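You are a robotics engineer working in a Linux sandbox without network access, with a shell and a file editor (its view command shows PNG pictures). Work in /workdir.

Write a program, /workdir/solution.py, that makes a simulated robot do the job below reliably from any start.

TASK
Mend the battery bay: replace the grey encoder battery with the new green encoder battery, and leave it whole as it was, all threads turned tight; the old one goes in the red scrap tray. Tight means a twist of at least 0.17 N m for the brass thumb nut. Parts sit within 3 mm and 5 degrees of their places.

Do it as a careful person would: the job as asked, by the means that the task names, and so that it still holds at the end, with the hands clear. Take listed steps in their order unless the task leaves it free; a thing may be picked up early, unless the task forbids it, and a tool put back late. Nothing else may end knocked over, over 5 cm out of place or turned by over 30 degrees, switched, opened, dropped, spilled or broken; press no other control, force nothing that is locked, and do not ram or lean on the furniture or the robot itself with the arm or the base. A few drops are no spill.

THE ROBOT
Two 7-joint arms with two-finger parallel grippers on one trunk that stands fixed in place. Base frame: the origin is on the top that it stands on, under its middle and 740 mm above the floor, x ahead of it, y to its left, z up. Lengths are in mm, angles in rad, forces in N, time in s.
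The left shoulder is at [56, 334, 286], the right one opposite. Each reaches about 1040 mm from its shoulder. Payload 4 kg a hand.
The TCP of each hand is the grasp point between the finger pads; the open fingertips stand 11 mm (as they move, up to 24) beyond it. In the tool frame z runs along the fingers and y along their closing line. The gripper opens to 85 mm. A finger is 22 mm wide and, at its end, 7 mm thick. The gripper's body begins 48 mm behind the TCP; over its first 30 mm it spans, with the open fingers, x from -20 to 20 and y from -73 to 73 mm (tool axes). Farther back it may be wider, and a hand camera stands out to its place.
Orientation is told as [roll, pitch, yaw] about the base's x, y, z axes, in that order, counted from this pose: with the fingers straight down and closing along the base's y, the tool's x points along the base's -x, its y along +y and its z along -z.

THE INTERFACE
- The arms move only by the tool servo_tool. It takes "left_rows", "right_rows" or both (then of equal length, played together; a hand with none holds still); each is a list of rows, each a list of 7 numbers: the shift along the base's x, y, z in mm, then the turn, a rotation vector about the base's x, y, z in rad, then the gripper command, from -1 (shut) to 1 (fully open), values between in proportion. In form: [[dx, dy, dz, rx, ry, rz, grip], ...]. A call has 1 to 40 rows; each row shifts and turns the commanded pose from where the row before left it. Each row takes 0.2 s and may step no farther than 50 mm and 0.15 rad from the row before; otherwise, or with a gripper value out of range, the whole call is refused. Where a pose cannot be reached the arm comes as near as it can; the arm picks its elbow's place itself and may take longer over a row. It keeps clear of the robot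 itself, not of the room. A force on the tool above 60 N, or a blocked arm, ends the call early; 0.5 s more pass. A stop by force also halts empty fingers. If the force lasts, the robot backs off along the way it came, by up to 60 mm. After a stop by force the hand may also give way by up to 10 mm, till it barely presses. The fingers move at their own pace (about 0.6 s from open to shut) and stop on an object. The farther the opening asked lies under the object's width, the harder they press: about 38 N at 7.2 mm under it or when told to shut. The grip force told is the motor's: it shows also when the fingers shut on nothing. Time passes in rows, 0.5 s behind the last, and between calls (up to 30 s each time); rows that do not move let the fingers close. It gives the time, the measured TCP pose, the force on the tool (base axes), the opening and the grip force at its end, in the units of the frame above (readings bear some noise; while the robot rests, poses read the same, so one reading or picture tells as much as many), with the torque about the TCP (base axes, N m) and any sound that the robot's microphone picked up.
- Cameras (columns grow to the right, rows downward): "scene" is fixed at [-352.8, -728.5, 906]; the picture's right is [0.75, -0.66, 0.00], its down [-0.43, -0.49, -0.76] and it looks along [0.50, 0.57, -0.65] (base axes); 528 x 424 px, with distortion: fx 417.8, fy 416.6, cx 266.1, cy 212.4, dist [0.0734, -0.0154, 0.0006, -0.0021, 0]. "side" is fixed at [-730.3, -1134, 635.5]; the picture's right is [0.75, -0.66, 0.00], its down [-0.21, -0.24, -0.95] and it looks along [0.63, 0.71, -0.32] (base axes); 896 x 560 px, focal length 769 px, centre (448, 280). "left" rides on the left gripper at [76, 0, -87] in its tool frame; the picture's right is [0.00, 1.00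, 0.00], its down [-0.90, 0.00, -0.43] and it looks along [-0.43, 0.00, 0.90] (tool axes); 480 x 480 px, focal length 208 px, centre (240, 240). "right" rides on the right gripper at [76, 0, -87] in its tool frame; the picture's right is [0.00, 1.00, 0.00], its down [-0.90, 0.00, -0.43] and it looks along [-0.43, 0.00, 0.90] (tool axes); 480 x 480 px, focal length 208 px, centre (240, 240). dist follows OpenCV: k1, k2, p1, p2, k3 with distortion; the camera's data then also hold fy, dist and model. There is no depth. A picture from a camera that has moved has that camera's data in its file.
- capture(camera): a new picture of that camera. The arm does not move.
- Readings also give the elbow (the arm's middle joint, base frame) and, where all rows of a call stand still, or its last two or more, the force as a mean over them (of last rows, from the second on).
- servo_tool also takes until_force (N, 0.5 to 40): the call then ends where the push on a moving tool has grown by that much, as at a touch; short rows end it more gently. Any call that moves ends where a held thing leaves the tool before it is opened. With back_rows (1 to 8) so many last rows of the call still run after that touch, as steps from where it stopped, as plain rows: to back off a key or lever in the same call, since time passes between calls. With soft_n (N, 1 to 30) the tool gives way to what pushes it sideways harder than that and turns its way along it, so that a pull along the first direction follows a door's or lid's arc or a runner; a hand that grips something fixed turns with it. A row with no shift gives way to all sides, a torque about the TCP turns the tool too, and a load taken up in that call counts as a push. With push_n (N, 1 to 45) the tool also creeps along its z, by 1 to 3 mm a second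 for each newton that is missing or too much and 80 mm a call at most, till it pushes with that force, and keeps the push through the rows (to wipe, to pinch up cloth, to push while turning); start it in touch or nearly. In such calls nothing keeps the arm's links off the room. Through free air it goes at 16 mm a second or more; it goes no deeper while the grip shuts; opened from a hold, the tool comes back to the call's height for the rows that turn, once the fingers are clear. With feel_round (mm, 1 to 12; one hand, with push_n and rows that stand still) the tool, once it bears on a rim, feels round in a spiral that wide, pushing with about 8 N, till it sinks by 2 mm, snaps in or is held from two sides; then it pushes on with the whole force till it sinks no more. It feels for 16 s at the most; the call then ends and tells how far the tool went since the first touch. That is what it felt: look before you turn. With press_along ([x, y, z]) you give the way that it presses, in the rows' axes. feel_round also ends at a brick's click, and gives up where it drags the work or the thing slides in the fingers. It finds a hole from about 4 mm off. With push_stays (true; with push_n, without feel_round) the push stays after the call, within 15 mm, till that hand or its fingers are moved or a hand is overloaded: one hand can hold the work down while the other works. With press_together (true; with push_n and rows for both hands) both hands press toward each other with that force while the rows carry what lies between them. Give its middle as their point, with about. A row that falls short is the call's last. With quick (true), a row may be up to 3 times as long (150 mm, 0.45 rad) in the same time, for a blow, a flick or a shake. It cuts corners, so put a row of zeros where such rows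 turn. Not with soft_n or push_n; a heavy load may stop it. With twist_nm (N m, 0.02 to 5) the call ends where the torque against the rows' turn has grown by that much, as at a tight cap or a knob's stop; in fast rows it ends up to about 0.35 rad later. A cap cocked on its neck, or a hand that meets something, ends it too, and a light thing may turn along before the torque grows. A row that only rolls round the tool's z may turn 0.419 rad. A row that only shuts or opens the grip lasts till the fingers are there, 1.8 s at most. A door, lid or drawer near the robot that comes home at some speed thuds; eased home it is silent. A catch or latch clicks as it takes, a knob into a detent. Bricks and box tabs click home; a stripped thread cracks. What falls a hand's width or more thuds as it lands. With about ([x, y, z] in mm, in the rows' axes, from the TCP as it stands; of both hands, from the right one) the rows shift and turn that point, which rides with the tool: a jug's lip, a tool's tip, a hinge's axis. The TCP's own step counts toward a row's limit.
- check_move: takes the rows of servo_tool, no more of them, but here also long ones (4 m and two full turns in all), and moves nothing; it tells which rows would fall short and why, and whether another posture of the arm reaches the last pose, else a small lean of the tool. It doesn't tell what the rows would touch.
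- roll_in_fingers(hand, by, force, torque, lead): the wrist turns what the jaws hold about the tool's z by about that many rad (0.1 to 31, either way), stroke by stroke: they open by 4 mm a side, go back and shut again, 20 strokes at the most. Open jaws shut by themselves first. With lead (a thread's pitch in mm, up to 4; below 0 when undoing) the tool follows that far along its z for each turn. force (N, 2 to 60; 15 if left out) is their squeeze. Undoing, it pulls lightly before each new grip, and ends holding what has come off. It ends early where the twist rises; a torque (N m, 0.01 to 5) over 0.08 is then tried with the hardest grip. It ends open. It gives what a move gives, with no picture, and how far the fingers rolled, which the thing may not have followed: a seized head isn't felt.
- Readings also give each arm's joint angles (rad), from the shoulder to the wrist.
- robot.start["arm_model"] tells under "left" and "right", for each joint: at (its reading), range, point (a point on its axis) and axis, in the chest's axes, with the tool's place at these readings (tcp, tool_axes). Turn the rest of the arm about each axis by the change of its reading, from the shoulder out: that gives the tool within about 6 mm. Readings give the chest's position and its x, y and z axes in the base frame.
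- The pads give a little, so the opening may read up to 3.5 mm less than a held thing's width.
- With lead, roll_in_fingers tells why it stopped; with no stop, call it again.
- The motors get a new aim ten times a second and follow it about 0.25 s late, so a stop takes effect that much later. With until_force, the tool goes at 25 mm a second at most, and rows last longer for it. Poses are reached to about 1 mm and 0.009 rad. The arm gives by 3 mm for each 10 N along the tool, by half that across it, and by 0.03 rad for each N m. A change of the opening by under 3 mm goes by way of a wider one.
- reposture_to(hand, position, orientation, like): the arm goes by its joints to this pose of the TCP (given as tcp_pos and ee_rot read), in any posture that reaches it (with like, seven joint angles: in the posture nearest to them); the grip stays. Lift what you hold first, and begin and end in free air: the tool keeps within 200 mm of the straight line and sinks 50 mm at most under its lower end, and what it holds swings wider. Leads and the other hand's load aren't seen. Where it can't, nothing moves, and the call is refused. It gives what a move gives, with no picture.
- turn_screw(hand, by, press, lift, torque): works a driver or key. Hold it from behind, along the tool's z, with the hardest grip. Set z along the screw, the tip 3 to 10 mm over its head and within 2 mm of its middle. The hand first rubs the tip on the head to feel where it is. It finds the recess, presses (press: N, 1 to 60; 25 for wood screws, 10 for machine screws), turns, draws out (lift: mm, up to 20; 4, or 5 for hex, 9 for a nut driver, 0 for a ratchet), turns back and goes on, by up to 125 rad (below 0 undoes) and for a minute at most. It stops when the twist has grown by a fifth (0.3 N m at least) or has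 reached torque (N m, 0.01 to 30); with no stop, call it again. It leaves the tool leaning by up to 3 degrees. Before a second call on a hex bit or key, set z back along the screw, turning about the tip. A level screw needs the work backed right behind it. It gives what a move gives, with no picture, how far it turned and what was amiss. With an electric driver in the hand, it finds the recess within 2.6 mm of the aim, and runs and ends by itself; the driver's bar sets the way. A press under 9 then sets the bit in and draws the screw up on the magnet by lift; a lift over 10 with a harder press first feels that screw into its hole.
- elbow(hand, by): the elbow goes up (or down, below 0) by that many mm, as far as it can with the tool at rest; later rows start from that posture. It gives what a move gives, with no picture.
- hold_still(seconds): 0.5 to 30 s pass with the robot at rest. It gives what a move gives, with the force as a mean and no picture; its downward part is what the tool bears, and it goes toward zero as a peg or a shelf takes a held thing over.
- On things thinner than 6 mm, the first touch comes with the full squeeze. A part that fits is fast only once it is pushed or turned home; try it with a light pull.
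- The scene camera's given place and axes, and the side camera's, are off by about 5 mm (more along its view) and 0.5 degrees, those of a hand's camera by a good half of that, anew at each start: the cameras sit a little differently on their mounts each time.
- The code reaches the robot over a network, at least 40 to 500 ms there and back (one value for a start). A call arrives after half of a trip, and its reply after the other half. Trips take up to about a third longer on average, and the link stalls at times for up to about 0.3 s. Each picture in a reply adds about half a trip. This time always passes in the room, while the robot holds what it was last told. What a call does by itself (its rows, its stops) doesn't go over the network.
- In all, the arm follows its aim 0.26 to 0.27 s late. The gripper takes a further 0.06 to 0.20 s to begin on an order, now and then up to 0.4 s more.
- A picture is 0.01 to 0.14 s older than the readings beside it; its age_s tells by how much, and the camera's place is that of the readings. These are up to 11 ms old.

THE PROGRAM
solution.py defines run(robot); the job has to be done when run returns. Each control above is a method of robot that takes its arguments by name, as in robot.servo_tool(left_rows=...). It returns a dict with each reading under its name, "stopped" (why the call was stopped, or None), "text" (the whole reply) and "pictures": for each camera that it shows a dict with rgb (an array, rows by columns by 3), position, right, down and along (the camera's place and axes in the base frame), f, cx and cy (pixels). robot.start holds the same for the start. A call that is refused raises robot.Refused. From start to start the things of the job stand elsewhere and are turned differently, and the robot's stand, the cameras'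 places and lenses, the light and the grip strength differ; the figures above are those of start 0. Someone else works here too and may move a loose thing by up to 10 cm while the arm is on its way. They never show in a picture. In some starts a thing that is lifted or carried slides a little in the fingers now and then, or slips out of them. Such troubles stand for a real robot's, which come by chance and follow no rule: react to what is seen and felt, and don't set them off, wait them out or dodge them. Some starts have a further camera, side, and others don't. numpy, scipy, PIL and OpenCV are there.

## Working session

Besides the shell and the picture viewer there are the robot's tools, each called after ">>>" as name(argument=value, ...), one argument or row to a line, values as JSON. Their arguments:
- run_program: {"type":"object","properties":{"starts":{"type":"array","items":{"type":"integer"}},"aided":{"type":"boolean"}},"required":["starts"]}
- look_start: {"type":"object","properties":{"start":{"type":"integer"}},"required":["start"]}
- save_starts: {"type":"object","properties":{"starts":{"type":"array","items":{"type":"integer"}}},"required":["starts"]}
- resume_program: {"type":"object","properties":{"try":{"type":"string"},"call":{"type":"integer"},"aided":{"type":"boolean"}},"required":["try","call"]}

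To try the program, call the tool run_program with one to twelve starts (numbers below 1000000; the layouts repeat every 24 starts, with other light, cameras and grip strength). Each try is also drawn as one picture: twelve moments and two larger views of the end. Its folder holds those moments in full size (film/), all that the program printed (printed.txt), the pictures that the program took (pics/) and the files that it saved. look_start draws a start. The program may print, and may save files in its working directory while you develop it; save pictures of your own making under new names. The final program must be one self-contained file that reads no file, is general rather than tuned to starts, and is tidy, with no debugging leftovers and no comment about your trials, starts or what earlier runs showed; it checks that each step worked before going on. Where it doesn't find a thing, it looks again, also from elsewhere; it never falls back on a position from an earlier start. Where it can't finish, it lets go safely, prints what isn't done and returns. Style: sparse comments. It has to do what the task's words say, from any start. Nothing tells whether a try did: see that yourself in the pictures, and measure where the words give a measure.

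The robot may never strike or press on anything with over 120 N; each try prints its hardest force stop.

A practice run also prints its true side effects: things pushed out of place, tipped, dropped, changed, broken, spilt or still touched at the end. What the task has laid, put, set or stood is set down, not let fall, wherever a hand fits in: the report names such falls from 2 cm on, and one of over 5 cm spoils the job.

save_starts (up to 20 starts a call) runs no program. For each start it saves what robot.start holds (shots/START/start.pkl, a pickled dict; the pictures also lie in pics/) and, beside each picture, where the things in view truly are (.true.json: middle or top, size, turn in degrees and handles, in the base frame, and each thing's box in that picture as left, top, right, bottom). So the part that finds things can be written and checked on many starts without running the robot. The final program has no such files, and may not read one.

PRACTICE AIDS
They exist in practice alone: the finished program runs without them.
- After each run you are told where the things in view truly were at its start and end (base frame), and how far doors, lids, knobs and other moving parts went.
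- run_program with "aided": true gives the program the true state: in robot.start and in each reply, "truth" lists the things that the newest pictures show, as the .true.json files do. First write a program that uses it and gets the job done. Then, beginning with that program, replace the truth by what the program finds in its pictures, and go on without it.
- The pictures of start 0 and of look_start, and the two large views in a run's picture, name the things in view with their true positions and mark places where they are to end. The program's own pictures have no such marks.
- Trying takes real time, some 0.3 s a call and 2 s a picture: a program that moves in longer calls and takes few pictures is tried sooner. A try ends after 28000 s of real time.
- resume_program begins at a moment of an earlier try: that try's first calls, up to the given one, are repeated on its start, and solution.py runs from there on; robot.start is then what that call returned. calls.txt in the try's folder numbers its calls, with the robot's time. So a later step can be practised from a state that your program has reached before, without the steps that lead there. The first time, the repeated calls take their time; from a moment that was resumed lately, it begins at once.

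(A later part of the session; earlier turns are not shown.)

```bash
cd /workdir/dev; cat p2_see.py; cat tail.py; cat lg.sh; cat build.sh
```

```text
# ---------------------------------------------------------------- seeing

HUES = {"brass": (46, 22, 0.2), "green": (130, 36, 0.13), "red": (2, 16, 0.3), "blue": (222, 22, 0.3)}
BEARINGS = ring(1, 0, 36)[:, :2]
OUTLINE_INSET_PX = 0.6
FAIR, GOOD = 0.42, 0.75


class Match(NamedTuple):
    score: float
    agreement: float
    pose: np.ndarray


NO_MATCH = Match(0.0, 0.0, None)


def best_match(matches):
    return max([NO_MATCH, *matches], key=lambda match: match.score)


def extent(pixels):
    """How far a shape reaches toward each bearing in the picture."""
    return (pixels @ BEARINGS.T).max(0)


def sample(image, pixels):
    return map_coordinates(image, [pixels[..., 1], pixels[..., 0]], order=1)


class View:
    """A white-balanced picture with its camera; mount corrects the camera's given place and axes."""

    def __init__(self, picture, mount):
        self.focal, self.centre = picture["f"], np.array([picture["cx"], picture["cy"]])
        self.given_eye = np.array(picture["position"], float)
        self.given_axes = np.array([picture["right"], picture["down"], picture["along"]], float)
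        self.remount(mount)
        rgb = picture["rgb"].astype(np.float32)
        some = rgb[::4, ::4].reshape(-1, 3)
        low, high = np.percentile(some.min(1), [70, 94])
        white = np.maximum(np.median(some[(some.min(1) >= low) & (some.min(1) <= high)], 0), 1)
        self.rgb = np.minimum(rgb / white, 250 / white.max())
        self.grey = self.rgb.mean(2)
        self.glare = cv2.dilate(rgb, np.ones((3, 3), np.uint8))[..., :1] > max(1.1 * white[0], 240)
        fine = cv2.resize(cv2.GaussianBlur(self.rgb, (0, 0), 0.7), None, fx=2, fy=2)
        self.hsv = cv2.split(cv2.cvtColor(fine, cv2.COLOR_RGB2HSV))

    def remount(self, mount):
        self.eye = self.given_eye + mount[:3] @ self.given_axes
        self.axes = Rotation.from_rotvec(mount[3:], degrees=True).as_matrix() @ self.given_axes

    def project(self, points):
        q = (np.asarray(points) - self.eye) @ self.axes.T
        return q[..., :2] / np.maximum(q[..., 2:], 1) * self.focal + self.centre

    def level_point(self, pixel, z):
        ray = np.append((pixel - self.centre) / self.focal, 1) @ self.axes
        return self.eye + ray * (z - self.eye[2]) / min(ray[2], -1e-3)

    def mask(self, colour):
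        """Where the colour is, at twice the picture's size, cut at half its local strength."""
        hue, saturation, value = self.hsv
        if colour == "black":
            around = cv2.morphologyEx(value, cv2.MORPH_CLOSE, np.ones((71, 71), np.uint8))
            found = (value < 0.55 * around) & (saturation * value < 0.07)
        else:
            middle, spread, least = HUES[colour]
            chroma = saturation * value * (abs(wrap(hue - middle)) < spread)
            peak = cv2.dilate(chroma, np.ones((7, 7), np.uint8))
            found = (chroma > 0.45 * peak) & (saturation > least) & (chroma > 0.07)
        return cv2.morphologyEx(found.astype(np.uint8), cv2.MORPH_OPEN, np.ones((3, 3), np.uint8))

    def blobs(self, colour):
        mask = cv2.morphologyEx(self.mask(colour), cv2.MORPH_CLOSE, np.ones((5, 5), np.uint8))
        contours = cv2.findContours(mask, cv2.RETR_EXTERNAL, cv2.CHAIN_APPROX_NONE)[0]
        return [c[:, 0] / 2 - 0.25 for c in contours if cv2.contourArea(c) > 100]

    def slopes(self, blur):
        level = cv2.GaussianBlur(np.log(self.grey + 0.15), (0, 0), blur)
        return [cv2.Sobel(level, cv2.CV_32F, *order) * blur / 8 for order in ((1, 0), (0, 1))]

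    def edge_pixels(self, edges, poses):
        """Pixels and normals of a model's edges, for one pose or a stack of them."""
        pixels = self.project(apply(poses, edges[:, :3]))
        along = self.project(apply(poses, edges[:, :3] + edges[:, 3:])) - pixels
        return pixels, along[..., ::-1] * [1, -1] / (norm(along, axis=-1, keepdims=True) + 1e-9)


def blob_middle(blob):
    return (blob.min(0) + blob.max(0)) / 2


def outline_error(view, thing, pose, reach):
    return extent(view.project(apply(pose, thing.outline))) - OUTLINE_INSET_PX - reach


def fit_outline(view, thing, blob, pose_of, spread):
    """Fit a thing's outline to a blob; gives the pose and the share of the outline that agrees."""
    reach = extent(blob)
    fit = least_squares(lambda x: np.r_[outline_error(view, thing, pose_of(*x), reach), x / spread],
                        np.zeros(len(spread)), loss="soft_l1")
    fit = least_squares(lambda x: np.r_[outline_error(view, thing, pose_of(*x), reach), x / spread],
                        fit.x, loss="cauchy", f_scale=0.6)
    return pose_of(*fit.x), np.exp(-(fit.fun[:len(reach)] / 1.8) ** 2).mean()


def edge_scores(view, edges, poses, blur=1.5):
    pixels, normals = view.edge_pixels(edges, np.array(poses))
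    gx, gy = (sample(g, pixels) for g in view.slopes(blur))
    across = abs(gx * normals[..., 0] + gy * normals[..., 1])
    along = abs(gx * normals[..., 1] - gy * normals[..., 0])
    return ((across - along) / (np.hypot(gx, gy) + 0.04)).mean(-1)


def fit_edges(view, edges, pose_of, spread, start=None):
    """Pull a model's edges onto the picture's; gives the pose and the share of them that agrees."""
    x = np.zeros(len(spread)) if start is None else np.array(start, float)
    gx, gy = view.slopes(0.8)
    for span in (4.0, 2.5, 2.5):
        pixels, normals = view.edge_pixels(edges, pose_of(*x))
        steps = np.arange(-span, span + 0.1, 0.25)
        probes = pixels[:, None] + steps[:, None] * normals[:, None]
        strength = abs(sample(gx, probes) * normals[:, :1] + sample(gy, probes) * normals[:, 1:])
        strength = cv2.GaussianBlur(strength, (7, 1), 1.5)
        offset = steps[strength.argmax(1)]
        clear = (strength.max(1) > 0.015) & (abs(offset) < span)
        found = pixels + offset[:, None] * normals

        def error(x):
            miss = ((view.edge_pixels(edges, pose_of(*x))[0] - found) * normals).sum(1)
            return np.r_[miss[clear], x / spread]

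        fit = least_squares(error, x, loss="cauchy", f_scale=0.5)
        x = fit.x
    return pose_of(*x), (abs(fit.fun[:-len(x)]) < 1.0).sum() / len(edges)


def sight_coloured(view, thing, allowed, floor):
    """Every fair match of a coloured thing that stands upright on a floor."""
    for blob in view.blobs(thing.hue):
        place = view.level_point(blob_middle(blob), floor + thing.half[2])
        if not allowed(place):
            continue
        guess = min((frame(place, yaw) for yaw in ([0] if isinstance(thing, Nut) else range(0, 180, 15))),
                    key=lambda pose: outline_error(view, thing, pose, extent(blob)).std())
        spread = [50, 50, 0.01 if isinstance(thing, Nut) else 90]
        pose, agreement = fit_outline(view, thing, blob, lambda *x: slid(guess, *x), spread)
        if agreement > FAIR:
            yield Match(agreement, agreement, pose)


def sight_cover(view, cover, allowed, floor):
    """Every fair match of the cover, sought where it is expected and round whatever may be its black handle."""
    height = cover.resting(UPRIGHT, floor)[2, 3]
    places = [] if cover.pose is None else [at_height(cover.pose, height)[:3, 3]]
    for blob in view.blobs("black"):
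        place = view.level_point(blob_middle(blob), height)
        if 20 < np.ptp(blob, axis=0).max() * ((place - view.eye) @ view.axes[2]) / view.focal < 60:
            places.append(place)
    for place in filter(allowed, places):
        guesses = level_poses(place, 3, 1.5, range(0, 180, 3))
        guess = guesses[edge_scores(view, cover.edges, guesses).argmax()]
        pose, agreement = fit_edges(view, cover.edges, lambda *x: slid(guess, *x), [20, 20, 20])
        if agreement > FAIR:
            yield Match(agreement, agreement, pose)


def sight_upright(view, thing, allowed, floor=0.0):
    if isinstance(thing, Cover):
        return best_match(sight_cover(view, thing, allowed, floor))
    return best_match(sight_coloured(view, thing, allowed, floor) if thing.hue else [])


def levels(rgb):
    return np.log(np.asarray(rgb, np.float32) + 0.15)


def relief(rgb):
    """The slopes of a picture's three colours, with faint and strong edges counting nearly alike."""
    smooth = cv2.GaussianBlur(levels(rgb), (0, 0), 1.0)
    slopes = cv2.merge([cv2.Sobel(smooth, cv2.CV_32F, *order) for order in ((1, 0), (0, 1))])
    return slopes / (norm(slopes, axis=2, keepdims=True) + 1.3)


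def likeness(rgb, colour):
    own = levels(colour)
    miss = levels(rgb) - own
    return np.exp(-(miss.mean(2) / 0.5) ** 4 - (miss.std(2) / (0.06 + 0.5 * own.std())) ** 2)


class Patch:
    """A square of a view, laid out level above a floor, in which a thing is sought by drawing it."""

    def __init__(self, view, thing, floor, span, cell):
        self.eye, self.thing, self.floor, self.cell = view.eye, thing, floor, cell
        self.middle = floor.place + [0, 0, thing.half[2]]
        slant = min(norm((self.middle - self.eye)[:2]) / (self.eye[2] - self.middle[2]), 1.5)
        self.margin = int((norm(thing.corners(), axis=1).max() + 15 * slant) / cell) + 5
        size = self.margin + int(span / cell)
        y, x = np.mgrid[-size:size + 1, -size:size + 1] * cell
        points = np.dstack([x, y, 0 * x]) + self.middle
        self.places = points[self.margin:-self.margin, self.margin:-self.margin].reshape(-1, 3)
        rgb = np.where(view.glare & (thing.hue == "brass"), np.float32(BRASS), view.rgb)
        rgb = cv2.remap(rgb, view.project(points).astype(np.float32), None, cv2.INTER_LINEAR, borderValue=floor.colour)
        bare = 0.4 * likeness(rgb, floor.colour) + 0.3
        self.features = np.dstack([relief(rgb)] + [likeness(rgb, 0.85 * np.array(colour)) - bare
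                                                   for _, colour in thing.parts])

    def draw(self, pose):
        """The thing's colours at a pose, and where each of its parts shows."""
        size, parts = 2 * self.margin + 1, self.thing.parts
        paint = np.tile(np.float32(self.floor.colour), (3 * size, 3 * size, 1))
        shows = np.zeros((3 * size, 3 * size, len(parts)), np.float32)
        level = apply(inv(pose), self.eye)[2]
        for i in np.argsort([min(level - points[:, 2].min(), points[:, 2].max() - level) for points, _ in parts]):
            rays, colour = apply(pose, parts[i][0]) - self.eye, parts[i][1]
            flat = self.eye + rays * (self.middle[2] - self.eye[2]) / rays[:, 2:] - self.middle
            pixels = np.int32(16 * (3 * (flat[:, :2] / self.cell + self.margin) + 1))
            cv2.fillConvexPoly(shows, cv2.convexHull(pixels), np.eye(4)[i].tolist(), shift=4)
            cv2.fillConvexPoly(paint, cv2.convexHull(pixels), [0.6 * c for c in colour], shift=4)
            cv2.fillConvexPoly(paint, cv2.convexHull(pixels[rays[:, 2] > rays[:, 2].max() - 1.5]), colour, shift=4)
        return [cv2.resize(image, (size, size), interpolation=cv2.INTER_AREA) for image in (paint, shows)]

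    def compare(self, pose, allowed=True):
        """The best match among the shifts of a pose that the patch has room for."""
        paint, shows = self.draw(pose)
        edges, areas = relief(paint), 0.075 * self.cell * shows
        full = (edges ** 2).sum() + 0.7 * areas.sum() + 1
        found = cv2.matchTemplate(self.features, np.dstack([edges, areas]), cv2.TM_CCORR).ravel() * allowed
        i = found.argmax()
        return Match(found[i] / np.sqrt(full), found[i] / full / 0.75, shifted(pose, self.places[i] - self.middle))

    def rough_match(self, attitude, period, allowed):
        pose = self.thing.resting(shifted(attitude, self.middle), self.floor.place[2])
        return best_match(self.compare(slid(pose, 0, 0, yaw), allowed) for yaw in range(0, period, 12))


def refined(view, thing, pose, floor):
    patch, pose = Patch(view, thing, floor, 0, 1.0), thing.resting(pose, floor.place[2])
    fit = minimize(lambda x: -patch.compare(slid(pose, *x)).score, np.zeros(3), method="Nelder-Mead",
                   options={"initial_simplex": np.eye(4, 3) * [1.5, 1.5, 4], "xatol": 0.2, "fatol": 1})
    return patch.compare(slid(pose, *fit.x))


def label_sense(view, pose):
    """Positive where the label's lighter upper line lies toward the battery's y axis."""
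    x, y = np.meshgrid(np.arange(-15, 15.1, 0.5), np.arange(-7.25, 7.3, 0.5))
    patch = sample(view.grey, view.project(apply(pose, np.dstack([x, y, np.full_like(x, Battery.half[2])]))))
    paper = np.median(patch[:, abs(x[0]) > 12], axis=1)[:, None]
    ink = np.clip(0.96 - patch / np.maximum(paper, 1e-3), 0, 1) * (abs(x) < 11)
    return -(ink * np.sign(y)).sum() / (ink.sum() + 5)


def sight_bay(views):
    """The bay's frame from its two nuts: x along the studs, y away from the robot."""
    nut = Nut("nut", 1)
    for view in views:
        places = []
        for blob in view.blobs("brass"):
            place = view.level_point(blob_middle(blob), nut.seat[2, 3])
            if on_bench(place) and abs(outline_error(view, nut, frame(place), extent(blob))).mean() < 2:
                places.append(place * [1, 1, 0])
        blue = view.mask("blue").astype(np.float32)
        for a, b in itertools.permutations(places, 2):
            if a[1] > b[1] and abs(norm(a - b) - STUD_SPACING) < 9:
                bay = frame((a + b) / 2, np.degrees(np.arctan2(b[1] - a[1], b[0] - a[0])))
                if sample(blue, 2 * view.project(apply(bay, rectangle_edges(160, 100, 5)[:, :3]))).mean() > 0.2:
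                    return bay
    return None


def calibrate(views, bay, nuts):
    """Solve the camera's mount and the bay's frame together from several views of the seated nuts."""
    sightings = []
    for view in views:
        reaches = [extent(blob) for blob in view.blobs("brass")]
        for nut in nuts if reaches else []:
            errors = [outline_error(view, nut, bay @ nut.seat, reach) for reach in reaches]
            best = np.argmin([abs(error).mean() for error in errors])
            if abs(errors[best]).mean() < 22 and abs(errors[best].mean()) < 2.5:
                sightings.append((view, nut, reaches[best]))
    if len(sightings) < 6:
        raise Setback("the thumb nuts were not seen well enough")

    def error(x):
        for view in views:
            view.remount(x[:6])
        pose = slid(bay, *x[6:9])
        misses = [outline_error(view, nut, pose @ nut.seat, reach) + x[9] for view, nut, reach in sightings]
        return np.r_[np.concatenate(misses), x[:3] / 10, x[3:6] * 2]

    fit = least_squares(error, np.zeros(10), loss="soft_l1")
    fit = least_squares(error, fit.x, loss="cauchy", f_scale=0.4)
    if np.median(abs(error(fit.x))) > 0.7:
        raise Setback("the views of the thumb nuts do not agree")
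    return fit.x[:6], slid(bay, *fit.x[6:9])


def sight_leaflet(views):
    """Find the leaning plane on which the views show the same print."""
    prints = []
    for view in views:
        detail = cv2.GaussianBlur(view.grey, (0, 0), 1.2) - cv2.GaussianBlur(view.grey, (0, 0), 5)
        detail[int(view.centre[1]) + 15:] = 0
        prints.append(np.tanh(detail / 0.06))
    ys = np.arange(-360, 361, 4.0)
    grid = np.dstack(np.meshgrid([0.0], ys, np.arange(10, 230, 5.0))).reshape(len(ys), 3, -1).swapaxes(1, 2)

    def match(x, yaw):
        points = apply(Leaflet(x, 0, yaw).foot, grid)
        seen = [sample(image, view.project(points)) for image, view in zip(prints, views)]
        return sum(a * b for a, b in itertools.combinations(seen, 2)).mean(1)

    x, yaw = max(itertools.product(range(140, 330, 4), range(-12, 13, 2)), key=lambda c: match(*c).sum())
    x, yaw = max(itertools.product(x + np.arange(-3, 4), yaw + np.arange(-2, 2.1, 0.5)), key=lambda c: match(*c).sum())
    columns = match(x, yaw)
    window = np.convolve(np.clip(columns, -0.05, 0.1), np.ones(101), "same")
    return Leaflet(x, ys[window > 0.98 * window.max()].mean(), yaw)


# ==== DEV ====
import pickle as _pk, traceback as _tb, sys as _sys, time as _time
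_run, _print = run, print
_LOG = []; _PICS = []; _J = []
def _log(*a): _LOG.append(' '.join(str(x) for x in a))
def print(*a): _log('##', *a); _print(*[str(x)[:150] for x in a])
def _where():
    f, n = _sys._getframe(2), []
    while f and f.f_code.co_name not in ('persist', 'run'):
        if f.f_code.co_name not in ('servo',): n.append(f.f_code.co_name)
        f = f.f_back
    return '/'.join(n[::-1])
class _Proxy:
    def __init__(s, r): s.r, s.start, s.Refused, s.n = r, r.start, r.Refused, 0
    def __getattr__(s, name):
        def call(**k):
            s.n += 1
            try: t = getattr(s.r, name)(**k)
            except s.r.Refused as e:
                _log(s.n, _where(), 'REFUSED', e, k if name != 'servo_tool' else ''); raise
            if name == 'capture':
                tr = [x for x in t.get('truth', []) if any(w in x['name'] for w in ('thumb', 'battery cover', 'encoder b', 'scrap'))]
                _log(s.n, _where(), 'PIC', *[f"{x['name'].split()[0][:3] if 'cover' not in x['name'] else 'cov'}{[round(v) for v in x.get('centre', x.get('top'))]}y{x.get('yaw')}t{x.get('tilt')}".replace(' ', '') for x in tr])
                a = [a for a in _J[0].arms if a.name == k['camera']]
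                if a:
                    a = a[0]
                    _PICS.append(dict(n=s.n, where=_where(), hand=a.name, cam={q: v for q, v in t['pictures'][k['camera']].items() if q != 'rgb'}, pose=a.pose, w=a.width, mount=a.mount, bay=a.bay, load=a.load and a.load.name, grasp=a.grasp and a.grasp.hand, truth=t.get('truth'), leaflet=_J[0].cell.leaflet and _J[0].cell.leaflet.foot, known={x.name: x.pose for x in _J[0].cell.things}))
                return t
            h = k.get('hand') or ('left' if 'left_rows' in k else 'right' if 'right_rows' in k else _J[0].arm.name)
            extra = [l for l in t['text'].split('\n') if not l.startswith(('left_', 'right_', 'chest', 'time', 'truth', 'left joints', 'right joints', 'stopped'))]
            f = lambda v, d=1: ','.join(f'{x:.{d}f}' for x in v)
            _log(s.n, f"t{t['time']:.0f}", h[0].upper(), _where(), 'p', f(t[h + '_tcp_pos']), 'r', f(np.degrees(t[h + '_ee_rot'])), 'q', f(np.array(t[h + '_joint angles'])[[2, 4, 5, 6]]), 'e%.0f' % t[h + '_elbow'][0], 'F', f(t[h + '_ft_force']), 'T', f(t[h + '_torque'], 2), 'w', t[h + '_grip_width'], (t['stopped'] or '')[:90].replace('stopped in ', 'STOP '), *[e[:140] for e in extra])
            return t
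        return call
_init, _sight = Job.__init__, Job.sight
def _i(s, r): _J.append(s); _init(s, r)
def _s(s, thing, view, *a, **k):
    t0 = _time.process_time(); r = _sight(s, thing, view, *a, **k)
    _log('     sight', thing.name, round(float(r[1]), 2), *(() if r[2] is None else (r[2][:3, 3].round(1), round(heading(r[2]), 1), 'up', r[2][2, :3].round(0) + 0)), f'{_time.process_time() - t0:.1f}s'); return r
Job.__init__, Job.sight = _i, _s
_sp = Job.standing_proud
def _p2(s, n):
    r = _sp(s, n); _log('     proud', round(r, 2)); return r
Job.standing_proud = _p2
_cal = calibrate
def calibrate(*a):
    r = _cal(*a); _log('     calibrate', r[0].round(2), r[1][:3, 3].round(2), round(heading(r[1]), 2)); return r
def run(robot):
    try: _run(_Proxy(robot))
    except Exception:
        _log(_tb.format_exc()); _print(_tb.format_exc()[-600:])
    open('log.txt', 'w').write('\n'.join(_LOG) + '\n'); _pk.dump(_PICS, open('pics.pkl', 'wb'))
#!/bin/bash
# lg.sh run from to : log lines by call number
awk -v a=$2 -v b=$3 '{ if ($1 ~ /^[0-9]+$/) n=$1; if (n>=a && n<=b) print }' /workdir/runs/$1/log.txt | sed 's/the force on the tool chang.*/TOUCH/; s/ (left hand)//; s/ (right hand)//; s/fetch_upright\///; s/fetch\///' | cut -c1-${4:-200}
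#!/bin/bash
cd /workdir/dev
cat p1_geo.py p2_see.py p3_arm.py p4_job.py > prog.py
if [ "$1" = dev ]; then cat prog.py tail.py $2 > ../solution.py; else cp prog.py ../solution.py; fi
python3 -c "import ast;ast.parse(open('../solution.py').read())" && wc -l prog.py
```

```bash
cd /workdir/dev; cat fl.py; python3 fl.py 022_start9 | tail -70
```

```text
import re,sys
for run in sys.argv[1:]:
    L=open(f'/workdir/runs/{run}/log.txt').read().split('\n'); out=[]
    E=[int(m.group(1)) for l in L for m in [re.search(r' e(-?\d+) F',l)] if m]
    for i,l in enumerate(L):
        m=re.match(r"(\d+) t\d+ ([LR]) (\S+) p (\S+) r (\S+) q (\S+)",l)
        f=lambda m:f"{m.group(2)}({','.join(str(round(x)) for x in eval(m.group(4)))} l{round(eval(m.group(5))[1])} h{round(eval(m.group(5))[2])})"
        if m and m.group(3).endswith('take/grip') and 'lift' in L[i+1]: out.append(f'\n {m.group(1)} take'+f(m))
        elif m and m.group(3).endswith('release/grip'):
            pic=next((x for x in L[i:i+5] if 'PIC' in x),''); s=next((x for x in L[i:i+6] if ' sight' in x),'')
            out.append('put'+f(m)+' '+' '.join(x for x in pic.split()[3:] if not re.search('t(0|None)$',x))+' | '+re.sub(r'\s+',' ',s)[7:])
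        elif l.startswith('##'): out.append('\n'+l[:70])
    print('==',run,'max elbow',max(E),'refused',sum('REFUSED' in l for l in L),*out)
== 022_start9 max elbow 196 refused 24 putL(100,-144,27 l0 h179)  | right thumb nut 0.9 [ 100.1 -144.3 8. ] 0.0 up [0. 0. 1.] 0.0s putL(132,-209,26 l0 h-180)  | left thumb nut 0.89 [ 132.3 -209.2 8. ] -0.0 up [0. 0. 1.] 0.0s 
 189 takeL(115,0,108 l0 h90) putL(52,-160,31 l0 h120)  | cover 0.81 [ 51.9 -160.7 12. ] -61.0 up [0. 0. 1.] 0.6s 
 214 takeR(115,0,85 l0 h0) putR(76,189,39 l0 h55)  | grey battery 1.17 [ 74.8 188.9 16.5] -35.7 up [0. 0. 1.] 0.9s 
 242 takeL(-1,-202,35 l0 h-25) putL(115,0,85 l0 h0)  | green battery 0.98 [114.8 -0.2 62.5] -90.3 up [0. 0. 1.] 0.0s 
 263 takeL(52,-160,31 l0 h120) putL(116,1,108 l0 h90)  | cover 0.77 [116. 0.2 89. ] -90.3 up [0. 0. 1.] 0.5s 
 287 takeL(101,-144,27 l0 h30) 
 375 takeL(132,-209,28 l0 h-180) 
## Setback: the left thumb nut slipped out of the fingers 
## Setback: the fingers did not get the left thumb nut 
## Setback: the left thumb nut is not where it was 
## Setback: the fingers did not get the left thumb nut 
 460 takeL(134,-165,28 l30 h-176) putL(40,-166,29 l-45 h30)  |  
## Setback: the left hand fell short of its goal 
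## Setback: the left hand fell short of its goal 
## Setback: the left hand fell short of its goal 
## Setback: the left hand fell short of its goal 
## Setback: the left hand fell short of its goal 
## Setback: the left hand fell short of its goal 
## Stopped: too many setbacks. Not done: refit and tighten the left th
```

```bash
cd /workdir/dev; ./lg.sh 022_start9 372 530 210 | sed 's/ F [^ ]* T [^ ]*//; s/fit_nut\/start_nut\///; s/lay_aside\/relay\///' | cut -c1-190
```

```text
372 pick/take/confirm/look PIC cov[116,1,87]y-90.0t0 gre[115,0,63]y-90.0t0 bra[133,-209,8]y91.0t0 bra[115,-56,90]y134.0t0 gre[76,190,17]y-35.0t0 red[74,189,4]y-65.0tNone scr[74,189,13]y-65.0
     sight left thumb nut 0.83 [ 132.6 -209.1    8. ] -0.0 up [0. 0. 1.] 0.0s
373 t905 L pick/take/descend/move p 132.5,-208.8,50.2 r 0.5,-0.1,179.8 q 0.0,-0.0,0.8,-1.4 e104 w 36.7 
374 t907 L pick/take/descend/touch p 132.1,-208.9,27.5 r 0.2,0.1,-179.8 q 0.0,-0.0,0.8,-1.4 e106 w 36.7 
375 t909 L pick/take/grip p 132.4,-208.9,27.7 r -0.1,-0.2,-179.8 q 0.0,-0.0,0.8,-1.4 e108 w 25.0 
376 t910 L pick/take/lift/grip p 132.3,-208.9,27.7 r -0.1,-0.2,-179.8 q 0.0,-0.0,0.8,-1.4 e108 w 25.0 
377 t912 L pick/take/lift/move p 133.2,-209.8,136.2 r 0.1,-0.1,-179.8 q 0.0,-0.0,1.0,-1.4 e103 w 22.3 STOP row 7: the held thing left the tool; the commanded po
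## Setback: the left thumb nut slipped out of the fingers
378 t914 L draw_back/move p 133.4,-208.9,150.3 r -0.1,-0.2,-179.8 q 0.0,-0.0,1.1,-1.4 e101 w 22.3 
379 pick/locate/look_round/look PIC cov[116,1,87]y-90.0t0 gre[115,0,63]y-90.0t0 bra[133,-162,8]y-94.0t180 bra[115,-56,90]y134.0t0 gre[76,190,17]y-35.0t0 red[74,189,4]y-65.0tNone scr[74,189,1
     sight left thumb nut 1.14 [ 135.  -163.7    8. ] -178.0 up [ 0.  0. -1.] 3.3s
380 t924 L pick/take/grip p 133.4,-209.1,150.1 r -0.1,-0.2,-179.8 q 0.0,-0.0,1.1,-1.4 e101 w 37.0 
381 t927 L pick/take/travel/glide/move p 115.0,-0.0,152.8 r 0.3,-0.1,-179.9 q -0.0,0.0,0.8,-1.4 e89 w 37.0 
382 t937 L pick/take/travel/swing p 116.0,-0.2,151.7 r -0.1,-0.1,1.9 q -0.0,0.0,0.8,1.7 e88 w 37.0 
383 t938 L pick/take/travel/glide/move p 103.1,-33.8,152.4 r -0.2,-8.8,2.1 q 0.1,0.2,0.8,1.4 e58 w 37.0 
384 t939 L pick/take/travel/glide/move p 90.9,-66.5,152.1 r 0.2,-17.9,2.0 q 0.1,0.3,0.9,1.2 e20 w 37.0 
385 t941 L pick/take/travel/glide/move p 79.4,-100.5,152.0 r -0.3,-27.4,2.0 q 0.0,0.5,1.0,0.9 e3 w 37.0 
386 t943 L pick/take/travel/glide/move p 65.9,-133.3,152.1 r 0.4,-35.8,1.5 q -0.4,0.8,1.3,0.7 e36 w 37.0 
387 pick/take/travel/glide/tuck/swing REFUSED it found no way there; nothing moved {'hand': 'left', 'position': [65.9, -133.3, 152.1], 'orientation': [0.0069999999999999975, -0
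388 pick/take/travel/glide/tuck/swing REFUSED it found no way there; nothing moved {'hand': 'left', 'position': [65.9, -133.3, 152.1], 'orientation': [0.0069999999999999975, -0
389 pick/take/travel/glide/tuck/swing REFUSED it found no way there; nothing moved {'hand': 'left', 'position': [65.9, -133.3, 152.1], 'orientation': [0.0069999999999999975, -0
390 t945 L pick/take/travel/glide/move p 55.9,-166.1,150.8 r -0.4,-45.2,2.5 q -0.5,1.0,1.6,0.6 e20 w 37.0 
391 pick/take/travel/glide/tuck/swing REFUSED it found no way there; nothing moved {'hand': 'left', 'position': [55.9, -166.1, 150.8], 'orientation': [-0.006999999999999999, -0
392 pick/take/travel/glide/tuck/swing REFUSED it found no way there; nothing moved {'hand': 'left', 'position': [55.9, -166.1, 150.8], 'orientation': [-0.006999999999999999, -0
393 pick/take/travel/glide/tuck/swing REFUSED it found no way there; nothing moved {'hand': 'left', 'position': [55.9, -166.1, 150.8], 'orientation': [-0.006999999999999999, -0
394 pick/take/confirm/look PIC cov[116,1,87]y-90.0t0 gre[115,0,63]y-90.0t0 bra[133,-162,8]y-94.0t180 bra[115,-56,90]y134.0t0 gre[76,190,17]y-35.0t0 red[74,189,4]y-65.0tNone scr
     sight left thumb nut 1.06 [ 133.  -162.2    8. ] -177.4 up [ 0.  0. -1.] 0.9s
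395 t952 L pick/take/move p 84.9,-163.7,54.2 r 0.2,-45.1,2.5 q -0.4,1.1,1.4,0.5 e23 w 37.0 
396 pick/take/confirm/look PIC cov[116,1,87]y-90.0t0 gre[115,0,63]y-90.0t0 bra[133,-162,8]y-94.0t180 bra[115,-56,90]y134.0t0 gre[76,190,17]y-35.0t0 red[74,189,4]y-65.0tNone scr
     sight left thumb nut 1.02 [ 130.2 -162.5    8. ] -177.3 up [ 0.  0. -1.] 1.3s
397 t956 L pick/take/descend/move p 94.2,-163.9,43.6 r 0.2,-45.0,2.6 q -0.4,1.1,1.4,0.5 e29 w 37.0 
398 t958 L pick/take/descend/touch p 111.9,-163.4,25.8 r 0.2,-45.1,2.5 q -0.4,1.1,1.3,0.5 e37 w 37.0 
399 t960 L pick/take/grip p 111.1,-163.5,26.6 r -0.1,-44.8,2.7 q -0.4,1.1,1.3,0.4 e35 w 13.9 
400 t961 L pick/take/grip p 111.2,-163.3,26.3 r 0.0,-44.8,2.7 q -0.4,1.1,1.3,0.4 e35 w 37.1 
## Setback: the fingers did not get the left thumb nut
401 t965 L draw_back/move p 50.0,-167.1,152.7 r -0.1,-44.8,2.6 q -0.5,1.0,1.6,0.6 e12 w 37.1 
402 pick/take/travel/glide/tuck/swing REFUSED it found no way there; nothing moved {'hand': 'left', 'position': [50.0, -167.1, 152.7], 'orientation': [-0.0019999999999999914, -
403 pick/take/travel/glide/tuck/swing REFUSED it found no way there; nothing moved {'hand': 'left', 'position': [50.0, -167.1, 152.7], 'orientation': [-0.0019999999999999914, -
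404 pick/take/travel/glide/tuck/swing REFUSED it found no way there; nothing moved {'hand': 'left', 'position': [50.0, -167.1, 152.7], 'orientation': [-0.0019999999999999914, -
405 t973 L pick/take/travel/glide/move p 62.6,-132.6,153.0 r -0.5,-36.1,2.8 q -0.6,0.9,1.4,0.6 e59 w 37.1 
406 pick/take/travel/glide/tuck/swing REFUSED it found no way there; nothing moved {'hand': 'left', 'position': [62.6, -132.6, 153.0], 'orientation': [-0.009000000000000005, -0
407 pick/take/travel/glide/tuck/swing REFUSED it found no way there; nothing moved {'hand': 'left', 'position': [62.6, -132.6, 153.0], 'orientation': [-0.009000000000000005, -0
408 t975 L pick/take/travel/glide/tuck/swing p 62.7,-132.8,152.7 r -0.3,-36.1,2.8 q -0.4,0.9,1.4,0.6 e40 w 37.1 
409 t976 L pick/take/travel/glide/move p 76.5,-100.7,153.4 r -0.6,-27.0,2.6 q -0.5,0.8,1.2,0.7 e83 w 37.1 
410 t978 L pick/take/travel/glide/tuck/swing p 76.7,-100.3,153.8 r -0.4,-27.0,2.6 q -0.0,0.5,1.1,0.9 e8 w 37.1 
411 t979 L pick/take/travel/glide/move p 89.0,-66.9,151.9 r -0.6,-17.9,2.5 q -0.1,0.5,0.9,1.0 e53 w 37.1 
412 t981 L pick/take/travel/glide/move p 102.2,-33.9,151.7 r 0.2,-9.1,2.2 q -0.2,0.3,0.8,1.3 e80 w 37.1 
413 t982 L pick/take/travel/glide/move p 115.3,-0.6,152.1 r 0.0,0.0,2.6 q -0.2,0.1,0.8,1.6 e111 w 37.1 
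414 t989 L pick/take/travel/swing p 116.2,-0.3,152.1 r 0.2,-0.2,122.7 q -0.0,0.0,0.8,-0.4 e88 w 37.1 
415 t990 L pick/take/travel/glide/move p 130.1,-69.9,152.3 r 0.0,-10.2,122.6 q -0.0,-0.1,1.1,-0.3 e120 w 37.1 
416 t991 L pick/take/travel/glide/move p 145.6,-139.1,152.3 r -0.1,-19.6,122.6 q -0.0,-0.1,1.4,-0.3 e146 w 37.1 
417 t993 L pick/take/travel/glide/move p 159.6,-208.0,151.3 r -0.1,-30.3,123.2 q -0.0,-0.1,1.9,-0.3 e173 w 37.1 
418 pick/take/confirm/look PIC cov[116,1,87]y-90.0t0 gre[115,0,63]y-90.0t0 bra[138,-163,8]y-80.0t180 bra[115,-56,90]y134.0t0 gre[76,190,17]y-35.0t0 red[74,189,4]y-65.0tNone scr
     sight left thumb nut 1.12 [ 138.7 -163.7    8. ] -176.5 up [ 0.  0. -1.] 0.9s
## Setback: the left thumb nut is not where it was
419 t1001 L pick/take/travel/glide/move p 160.7,-208.4,152.2 r 0.2,-22.7,123.0 q -0.0,-0.1,1.7,-0.3 e161 w 37.1 
420 t1002 L pick/take/travel/glide/move p 159.1,-208.0,150.9 r -0.3,-15.3,123.2 q -0.0,-0.1,1.5,-0.3 e146 w 37.1 
421 t1003 L pick/take/travel/glide/move p 159.1,-208.5,151.8 r 0.1,-7.5,123.2 q -0.0,-0.0,1.3,-0.4 e131 w 37.1 
422 t1004 L pick/take/travel/glide/move p 159.9,-208.4,152.8 r 0.0,0.0,122.9 q 0.0,0.0,1.1,-0.4 e115 w 37.1 
423 t1009 L pick/take/travel/swing p 159.7,-208.4,152.1 r 0.2,0.0,-176.5 q 0.0,-0.0,1.1,-1.4 e113 w 37.1 
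424 t1010 L pick/take/travel/glide/move p 139.8,-200.7,152.4 r -0.2,9.0,-176.4 q 0.1,0.1,1.1,-1.6 e64 w 37.1 
425 t1011 L pick/take/travel/glide/move p 118.8,-192.1,152.2 r 0.4,18.0,-176.6 q 0.2,0.2,1.0,-1.8 e21 w 37.1 
426 t1012 L pick/take/travel/glide/move p 98.6,-183.6,151.3 r 0.0,27.0,-176.5 q 0.2,0.3,1.1,-1.9 e-23 w 37.1 
427 t1014 L pick/take/travel/glide/move p 78.4,-177.1,152.4 r 0.2,35.9,-176.3 q -0.2,0.7,1.3,-2.3 e3 w 37.1 
428 t1017 L pick/take/travel/glide/move p 57.7,-168.8,151.8 r -0.2,45.1,-176.7 q -0.5,1.0,1.6,-2.5 e18 w 37.1 
429 pick/take/travel/glide/tuck/swing REFUSED it found no way there; nothing moved {'hand': 'left', 'position': [57.7, -168.8, 151.8], 'orientation': [-0.0029999999999998916, 0
430 pick/take/travel/glide/tuck/swing REFUSED it found no way there; nothing moved {'hand': 'left', 'position': [57.7, -168.8, 151.8], 'orientation': [-0.0029999999999998916, 0
431 pick/take/travel/glide/tuck/swing REFUSED it found no way there; nothing moved {'hand': 'left', 'position': [57.7, -168.8, 151.8], 'orientation': [-0.0029999999999998916, 0
432 pick/take/confirm/look PIC cov[116,1,87]y-90.0t0 gre[115,0,63]y-90.0t0 bra[138,-163,8]y-80.0t180 bra[115,-56,90]y134.0t0 gre[76,190,17]y-35.0t0 red[74,189,4]y-65.0tNone scr
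     sight left thumb nut 1.1 [ 138.6 -162.7    8. ] -176.3 up [ 0.  0. -1.] 0.7s
433 t1024 L pick/take/move p 92.3,-166.3,54.9 r -0.4,45.1,-176.9 q -0.4,1.1,1.4,-2.7 e26 w 37.1 
434 pick/take/confirm/look PIC cov[116,1,87]y-90.0t0 gre[115,0,63]y-90.0t0 bra[138,-163,8]y-80.0t180 bra[115,-56,90]y134.0t0 gre[76,190,17]y-35.0t0 red[74,189,4]y-65.0tNone scr
     sight left thumb nut 1.15 [ 138.9 -162.9    8. ] -176.6 up [ 0.  0. -1.] 0.6s
435 t1026 L pick/take/descend/move p 102.9,-165.5,43.8 r 0.2,45.0,-176.1 q -0.4,1.1,1.4,-2.7 e31 w 37.1 
436 t1029 L pick/take/descend/touch p 120.1,-163.8,26.6 r 0.2,45.0,-176.6 q -0.4,1.1,1.3,-2.7 e37 w 36.7 
437 t1030 L pick/take/grip p 119.1,-164.7,28.6 r 0.4,45.0,-176.6 q -0.4,1.1,1.3,-2.7 e34 w 14.3 
438 t1032 L pick/take/grip p 119.7,-163.8,27.0 r 0.4,45.0,-176.6 q -0.4,1.1,1.3,-2.7 e37 w 37.3 
## Setback: the fingers did not get the left thumb nut
439 t1035 L draw_back/move p 58.7,-166.2,151.7 r 0.4,45.0,-176.5 q -0.5,1.0,1.6,-2.5 e18 w 37.3 
440 pick/take/travel/glide/tuck/swing REFUSED it found no way there; nothing moved {'hand': 'left', 'position': [58.7, -166.2, 151.7], 'orientation': [0.006999999999999895, 0.7
441 pick/take/travel/glide/tuck/swing REFUSED it found no way there; nothing moved {'hand': 'left', 'position': [58.7, -166.2, 151.7], 'orientation': [0.006999999999999895, 0.7
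442 pick/take/travel/glide/tuck/swing REFUSED it found no way there; nothing moved {'hand': 'left', 'position': [58.7, -166.2, 151.7], 'orientation': [0.006999999999999895, 0.7
443 t1043 L pick/take/travel/glide/move p 58.5,-166.6,151.9 r 0.3,29.8,-176.8 q -0.6,0.9,1.4,-2.4 e77 w 37.3 
444 pick/take/travel/glide/tuck/swing REFUSED it found no way there; nothing moved {'hand': 'left', 'position': [58.5, -166.6, 151.9], 'orientation': [0.0050000000000001155, 0.
445 t1045 L pick/take/travel/glide/tuck/swing p 57.9,-166.5,151.5 r 0.3,29.7,-176.7 q -0.3,0.7,1.3,-2.3 e28 w 37.3 
446 t1047 L pick/take/travel/glide/tuck/swing p 58.2,-166.4,151.6 r 0.3,29.7,-176.7 q -0.2,0.6,1.2,-2.3 e15 w 37.3 
447 t1048 L pick/take/travel/glide/move p 57.8,-166.4,152.2 r 0.1,22.7,-177.0 q -0.2,0.6,1.2,-2.2 e38 w 37.3 
448 t1049 L pick/take/travel/glide/move p 58.9,-166.6,152.0 r 0.0,15.0,-176.3 q -0.3,0.5,1.1,-2.1 e70 w 37.3 
449 t1050 L pick/take/travel/glide/tuck/swing p 58.5,-166.7,152.0 r -0.1,15.0,-176.3 q 0.0,0.3,1.1,-1.9 e26 w 37.3 
450 t1052 L pick/take/travel/glide/move p 58.3,-165.9,151.5 r 0.2,7.5,-176.9 q -0.1,0.2,1.0,-1.8 e51 w 37.3 
451 t1052 L pick/take/travel/glide/move p 58.7,-166.0,152.8 r -0.1,0.1,-176.5 q -0.1,0.1,1.0,-1.7 e82 w 37.3 
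452 t1054 L pick/take/travel/glide/move p 71.9,-166.1,152.0 r 0.0,14.9,-176.8 q 0.0,0.3,1.0,-1.9 e30 w 37.3 
453 t1055 L pick/take/travel/glide/move p 78.4,-166.2,152.1 r -0.1,22.5,-176.4 q 0.1,0.4,1.1,-2.0 e7 w 37.3 
454 t1056 L pick/take/travel/glide/move p 83.4,-166.3,152.5 r 0.0,30.1,-176.7 q -0.0,0.5,1.2,-2.2 e-2 w 37.3 
455 pick/take/confirm/look PIC
     sight left thumb nut 1.25 [ 145.1 -164.     8. ] -176.8 up [ 0.  0. -1.] 0.7s
456 t1062 L pick/take/move p 113.5,-166.3,62.2 r -0.1,30.2,-176.8 q 0.0,0.6,0.9,-2.2 e-2 w 37.3 
457 pick/take/confirm/look PIC
     sight left thumb nut 1.31 [ 146.  -163.8    8. ] -176.0 up [ 0.  0. -1.] 0.6s
458 t1064 L pick/take/descend/move p 122.8,-165.3,49.7 r 0.2,29.9,-176.1 q 0.1,0.6,0.9,-2.2 e1 w 37.3 
459 t1067 L pick/take/descend/touch p 134.1,-164.8,28.1 r 0.2,29.8,-176.1 q 0.1,0.6,0.8,-2.3 e4 w 37.3 
460 t1069 L pick/take/grip p 134.1,-164.8,27.9 r 0.2,29.8,-176.1 q 0.1,0.6,0.8,-2.3 e3 w 25.0 
461 t1070 L pick/take/lift/grip p 134.1,-164.8,27.9 r 0.2,29.8,-176.1 q 0.1,0.6,0.8,-2.3 e3 w 25.0 
462 t1072 L pick/take/lift/move p 90.7,-167.1,152.4 r 0.2,29.8,-176.1 q 0.0,0.5,1.1,-2.1 e1 w 25.0 
463 t1074 L set_down/carry/travel/glide/move p 90.9,-167.7,151.5 r 0.0,15.2,-176.1 q -0.1,0.4,1.1,-1.9 e57 w 25.0 
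464 t1075 L set_down/carry/travel/glide/move p 90.3,-167.2,152.5 r 0.0,7.4,-176.1 q -0.2,0.3,1.0,-1.8 e83 w 25.0 
465 t1076 L set_down/carry/travel/glide/move p 91.1,-167.2,152.5 r -0.2,0.0,-176.3 q -0.2,0.2,1.0,-1.7 e118 w 25.0 
466 t1085 L set_down/carry/travel/swing p 90.1,-166.9,152.4 r 0.0,0.0,29.8 q -0.0,0.0,1.0,1.1 e86 w 25.0 
467 t1086 L set_down/carry/travel/glide/move p 70.6,-173.7,152.7 r -0.2,-8.9,29.9 q 0.0,0.1,1.1,0.9 e49 w 25.0 
468 t1088 L set_down/carry/travel/glide/move p 47.6,-179.8,151.7 r 0.2,-18.2,29.6 q 0.1,0.2,1.3,0.8 e6 w 25.0 
469 t1090 L set_down/carry/travel/glide/move p 26.6,-185.5,153.0 r 0.0,-27.0,29.8 q -0.1,0.4,1.5,0.6 e3 w 25.0 
470 t1091 L set_down/carry/travel/glide/move p 7.6,-190.7,151.8 r -0.1,-35.9,30.1 q -0.3,0.6,1.8,0.5 e-8 w 25.0 
471 set_down/carry/travel/glide/tuck/swing REFUSED it found no way there; nothing moved {'hand': 'left', 'position': [7.6, -190.7, 151.8], 'orientation': [-0.002000000000000001
472 set_down/carry/travel/glide/tuck/swing REFUSED it found no way there; nothing moved {'hand': 'left', 'position': [7.6, -190.7, 151.8], 'orientation': [-0.002000000000000001
473 set_down/carry/travel/glide/tuck/swing REFUSED it found no way there; nothing moved {'hand': 'left', 'position': [7.6, -190.7, 151.8], 'orientation': [-0.002000000000000001
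474 t1094 L set_down/carry/travel/glide/move p -9.6,-196.8,151.2 r 0.2,-42.8,29.6 q -0.6,0.9,2.0,0.5 e-17 w 25.0  left hand out of reach, approa
475 t1095 L set_down/carry/travel/glide/move p -9.5,-196.7,150.9 r 0.3,-42.8,29.5 q -0.6,0.9,2.0,0.5 e-17 w 25.0  left hand out of reach, app
476 t1096 L set_down/carry/travel/glide/move p -9.5,-196.7,151.0 r 0.3,-42.8,29.5 q -0.6,0.9,2.0,0.5 e-17 w 25.0  left hand out of reach, app
477 set_down/carry/travel/glide/tuck/swing REFUSED it found no way there; nothing moved {'hand': 'left', 'position': [-9.5, -196.7, 151.0], 'orientation': [0.00500000000000006,
478 set_down/carry/travel/glide/tuck/swing REFUSED it found no way there; nothing moved {'hand': 'left', 'position': [-9.5, -196.7, 151.0], 'orientation': [0.00500000000000006,
479 set_down/carry/travel/glide/tuck/swing REFUSED it found no way there; nothing moved {'hand': 'left', 'position': [-9.5, -196.7, 151.0], 'orientation': [0.00500000000000006,
480 set_down/look PIC cov[116,1,87]y-90.0t0 gre[115,0,63]y-90.0t0 bra[4,-189,135]y120.0t107 bra[115,-56,90]y134.0t0 gre[76,190,17]y-35.0t0 red[74,189,4]y-65.0tNone scr[74,189,1
     sight scrap tray 0.0 0.0s
481 t1100 L set_down/move p 16.0,-180.1,56.5 r 0.2,-44.6,29.6 q -0.5,0.9,1.8,0.4 e-3 w 25.0 
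482 t1105 L set_down/touch p 39.9,-166.0,29.2 r -0.4,-45.3,30.1 q -0.5,0.9,1.7,0.3 e18 w 25.0 STOP row 22: TOUCH
483 t1107 L set_down/release/grip p 39.7,-166.1,29.1 r -0.4,-45.2,30.1 q -0.5,0.9,1.7,0.3 e18 w 37.6 
484 t1109 L set_down/move p -10.9,-196.3,142.8 r -0.3,-45.1,29.9 q -0.6,1.0,2.1,0.5 e-19 w 37.2  left hand out of reach, approached as far as 
485 t1110 L set_down/move p -11.8,-196.7,144.3 r -0.4,-45.1,29.9 q -0.6,1.0,2.1,0.5 e-20 w 37.6  left hand out of reach, approached as far as 
486 t1111 L set_down/move p -11.7,-196.6,143.9 r -0.4,-45.2,29.9 q -0.6,1.0,2.1,0.5 e-20 w 37.6  left hand out of reach, approached as far as th
## Setback: the left hand fell short of its goal
487 t1112 L draw_back/move p -11.7,-196.7,144.0 r -0.4,-45.2,29.9 q -0.6,1.0,2.1,0.5 e-20 w 37.6  left hand out of reach, approached as far as the arm can: row 1 (row 1: the arm
488 t1113 L draw_back/move p -11.6,-196.7,144.0 r -0.4,-45.2,29.9 q -0.6,1.0,2.1,0.5 e-20 w 37.6  left hand out of reach, approached as far as the arm can: row 1 (row 1: the arm
489 t1114 L draw_back/move p -11.7,-196.6,144.0 r -0.4,-45.2,29.9 q -0.6,1.0,2.1,0.5 e-20 w 37.6  left hand out of reach, approached as far as the arm can: row 1 (row 1: the arm
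490 t1116 L pick/take/travel/move p -11.7,-196.7,144.0 r -0.4,-45.2,29.9 q -0.6,1.0,2.1,0.5 e-20 w 37.6  left hand out of reach, approached 
491 t1117 L pick/take/travel/move p -11.7,-196.7,144.0 r -0.4,-45.2,29.9 q -0.6,1.0,2.1,0.5 e-20 w 37.6  left hand out of reach, approached as
492 t1118 L pick/take/travel/move p -11.7,-196.7,144.0 r -0.4,-45.2,29.9 q -0.6,1.0,2.1,0.5 e-20 w 37.6  left hand out of reach, approached as f
## Setback: the left hand fell short of its goal
493 t1119 L draw_back/move p -11.7,-196.7,144.0 r -0.4,-45.2,29.9 q -0.6,1.0,2.1,0.5 e-20 w 37.6  left hand out of reach, approached as far as the arm can: row 1 (row 1: the ar
494 t1120 L draw_back/move p -11.6,-196.7,144.0 r -0.4,-45.2,29.9 q -0.6,1.0,2.1,0.5 e-20 w 37.6  left hand out of reach, approached as far as the arm can: row 1 (row 1: the a
495 t1121 L draw_back/move p -11.7,-196.7,144.0 r -0.4,-45.2,29.9 q -0.6,1.0,2.1,0.5 e-20 w 37.6  left hand out of reach, approached as far as the arm can: row 1 (row 1: the a
496 t1124 L pick/take/travel/move p -11.7,-196.7,144.0 r -0.4,-45.2,29.9 q -0.6,1.0,2.1,0.5 e-20 w 37.6  left hand out of reach, approached as
497 t1125 L pick/take/travel/move p -11.6,-196.7,144.0 r -0.4,-45.2,29.9 q -0.6,1.0,2.1,0.5 e-20 w 37.6  left hand out of reach, approached as f
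498 t1126 L pick/take/travel/move p -11.7,-196.7,144.0 r -0.4,-45.2,29.9 q -0.6,1.0,2.1,0.5 e-20 w 37.6  left hand out of reach, approached as f
## Setback: the left hand fell short of its goal
499 t1127 L draw_back/move p -11.7,-196.6,144.0 r -0.4,-45.2,29.9 q -0.6,1.0,2.1,0.5 e-20 w 37.6  left hand out of reach, approached as far as the arm can: row 1 (row 1: the arm
500 t1128 L draw_back/move p -11.6,-196.7,144.0 r -0.4,-45.2,29.9 q -0.6,1.0,2.1,0.5 e-20 w 37.6  left hand out of reach, approached as far as the arm can: row 1 (row 1: the arm
501 t1129 L draw_back/move p -11.7,-196.7,144.0 r -0.4,-45.2,29.9 q -0.6,1.0,2.1,0.5 e-20 w 37.6  left hand out of reach, approached as far as the arm can: row 1 (row 1: the arm
502 t1131 L pick/take/travel/move p -11.7,-196.7,144.0 r -0.4,-45.2,29.9 q -0.6,1.0,2.1,0.5 e-20 w 37.6  left hand out of reach, approached as 
503 t1132 L pick/take/travel/move p -11.6,-196.7,144.0 r -0.4,-45.2,29.9 q -0.6,1.0,2.1,0.5 e-20 w 37.6  left hand out of reach, approached
504 t1133 L pick/take/travel/move p -11.7,-196.7,144.0 r -0.4,-45.2,29.9 q -0.6,1.0,2.1,0.5 e-20 w 37.6  left hand out of reach, approached as
## Setback: the left hand fell short of its goal
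505 t1134 L draw_back/move p -11.7,-196.7,144.0 r -0.4,-45.2,29.9 q -0.6,1.0,2.1,0.5 e-20 w 37.6  left hand out of reach, approached as far as the arm can: row 1 (row 1: the arm
506 t1135 L draw_back/move p -11.7,-196.7,144.0 r -0.4,-45.2,29.9 q -0.6,1.0,2.1,0.5 e-20 w 37.6  left hand out of reach, approached as far as the arm can: row 1 (row 1: the ar
507 t1136 L draw_back/move p -11.7,-196.7,144.0 r -0.4,-45.2,29.9 q -0.6,1.0,2.1,0.5 e-20 w 37.6  left hand out of reach, approached as far as the arm can: row 1 (row 1: the arm
508 t1139 L pick/take/travel/move p -11.7,-196.7,144.0 r -0.4,-45.2,29.9 q -0.6,1.0,2.1,0.5 e-20 w 37.6  left hand out of reach, approached as 
509 t1140 L pick/take/travel/move p -11.7,-196.7,144.0 r -0.4,-45.2,29.9 q -0.6,1.0,2.1,0.5 e-20 w 37.6  left hand out of reach, approached 
510 t1141 L pick/take/travel/move p -11.7,-196.7,144.0 r -0.4,-45.2,29.9 q -0.6,1.0,2.1,0.5 e-20 w 37.6  left hand out of reach, approached as f
## Setback: the left hand fell short of its goal
511 t1142 L draw_back/move p -11.7,-196.7,144.0 r -0.4,-45.2,29.9 q -0.6,1.0,2.1,0.5 e-20 w 37.6  left hand out of reach, approached as far as the arm can: row 1 (row 1: the a
512 t1143 L draw_back/move p -11.7,-196.7,144.0 r -0.4,-45.2,29.9 q -0.6,1.0,2.1,0.5 e-20 w 37.6  left hand out of reach, approached as far as the arm can: row 1 (row 1: the a
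513 t1144 L draw_back/move p -11.6,-196.7,144.0 r -0.4,-45.2,29.9 q -0.6,1.0,2.1,0.5 e-20 w 37.6  left hand out of reach, approached as far as the arm can: row 1 (row 1: the 
514 t1151 L pick/take/travel/move p -11.7,-196.7,144.0 r -0.4,-45.2,29.9 q -0.6,1.0,2.1,0.5 e-20 w 37.6  left hand out of reach, approached a
515 t1152 L pick/take/travel/move p -11.7,-196.7,144.0 r -0.4,-45.2,29.9 q -0.6,1.0,2.1,0.5 e-20 w 37.6  left hand out of reach, approached a
516 t1153 L pick/take/travel/move p -11.7,-196.7,144.0 r -0.4,-45.2,29.9 q -0.6,1.0,2.1,0.5 e-20 w 37.6  left hand out of reach, approached 
## Setback: the left hand fell short of its goal
517 t1154 L draw_back/move p -11.7,-196.7,144.0 r -0.4,-45.2,29.9 q -0.6,1.0,2.1,0.5 e-20 w 37.6  left hand out of reach, approached as far as the arm can: row 1 (row 1: the arm w
518 t1155 L draw_back/move p -11.6,-196.7,144.0 r -0.4,-45.2,29.9 q -0.6,1.0,2.1,0.5 e-20 w 37.6  left hand out of reach, approached as far as the arm can: row 1 (row 1: the a
519 t1156 L draw_back/move p -11.7,-196.7,144.0 r -0.4,-45.2,29.9 q -0.6,1.0,2.1,0.5 e-20 w 37.6  left hand out of reach, approached as far as the arm can: row 1 (row 1: the arm 
## Stopped: too many setbacks. Not done: refit and tighten the left thumb nut; check the scrap tray.
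520 t1157 L finish/rest/travel/move p -11.7,-196.7,144.0 r -0.4,-45.2,29.9 q -0.6,1.0,2.1,0.5 e-20 w 37.6  left hand out of reach, approached as far as the arm can: row 1 (row 1
521 t1158 L finish/rest/travel/move p -11.7,-196.7,144.0 r -0.4,-45.2,29.9 q -0.6,1.0,2.1,0.5 e-20 w 37.6  left hand out of reach, approached as far as the arm can: row 1 (row 
522 t1159 L finish/rest/travel/move p -11.7,-196.7,144.0 r -0.4,-45.2,29.9 q -0.6,1.0,2.1,0.5 e-20 w 37.6  left hand out of reach, approached as far as the arm can: row 1 (row 1: 
```

```bash
cd /workdir/dev; cat > sl.sh <<'E'
#!/bin/bash
# sl.sh run from to : short log
./lg.sh $1 $2 $3 400 | grep -v REFUSED | sed 's/ F [^ ]* T [^ ]*//; s/fit_nut\/start_nut\///; s/lay_aside\/relay\///; s/remove_nut\/take_off\///; s/pick\/take\///; s/[a-z]* hand out of reach, approached as far as the arm can: /OOR /; s/ \(cov\|gre\|red\|scr\)\[[^ ]*//g; s/\.[0-9]\([, ]\)\(-\?[0-9]*\)\.[0-9],\(-\?[0-9]*\)\.[0-9] r/\1\2,\3 r/; s/ t[0-9]* / /' | awk '{k=$3" "$5" "$7; if (k!=p) print; p=k}' | cut -c1-${4:-170}
E
chmod +x sl.sh; grep -n '##' ../runs/022_start38/log.txt | head -3; grep -B1 '## Setback: the right thumb nut slipped' ../runs/022_start38/log.txt | cut -c1-60; grep -o 'out of reach.*' ../runs/022_start{9,38,3}/log.txt | sed 's/row [0-9]*//g; s/[0-9.]\+/N/g' | sort | uniq -c
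```

```text
129:## Setback: the right thumb nut slipped out of the fingers
144:## Setback: the left hand fell short of its goal
156:## Setback: the left hand fell short of its goal
106 t276 L remove_nut/take_off/lay_aside/relay/set_down/carr
## Setback: the right thumb nut slipped out of the fingers
     57 N/runs/N_startN/logNtxt:out of reach, approached as far as the arm can:  (: the arm would meet the robot's body; short by N mm and N rad)
```

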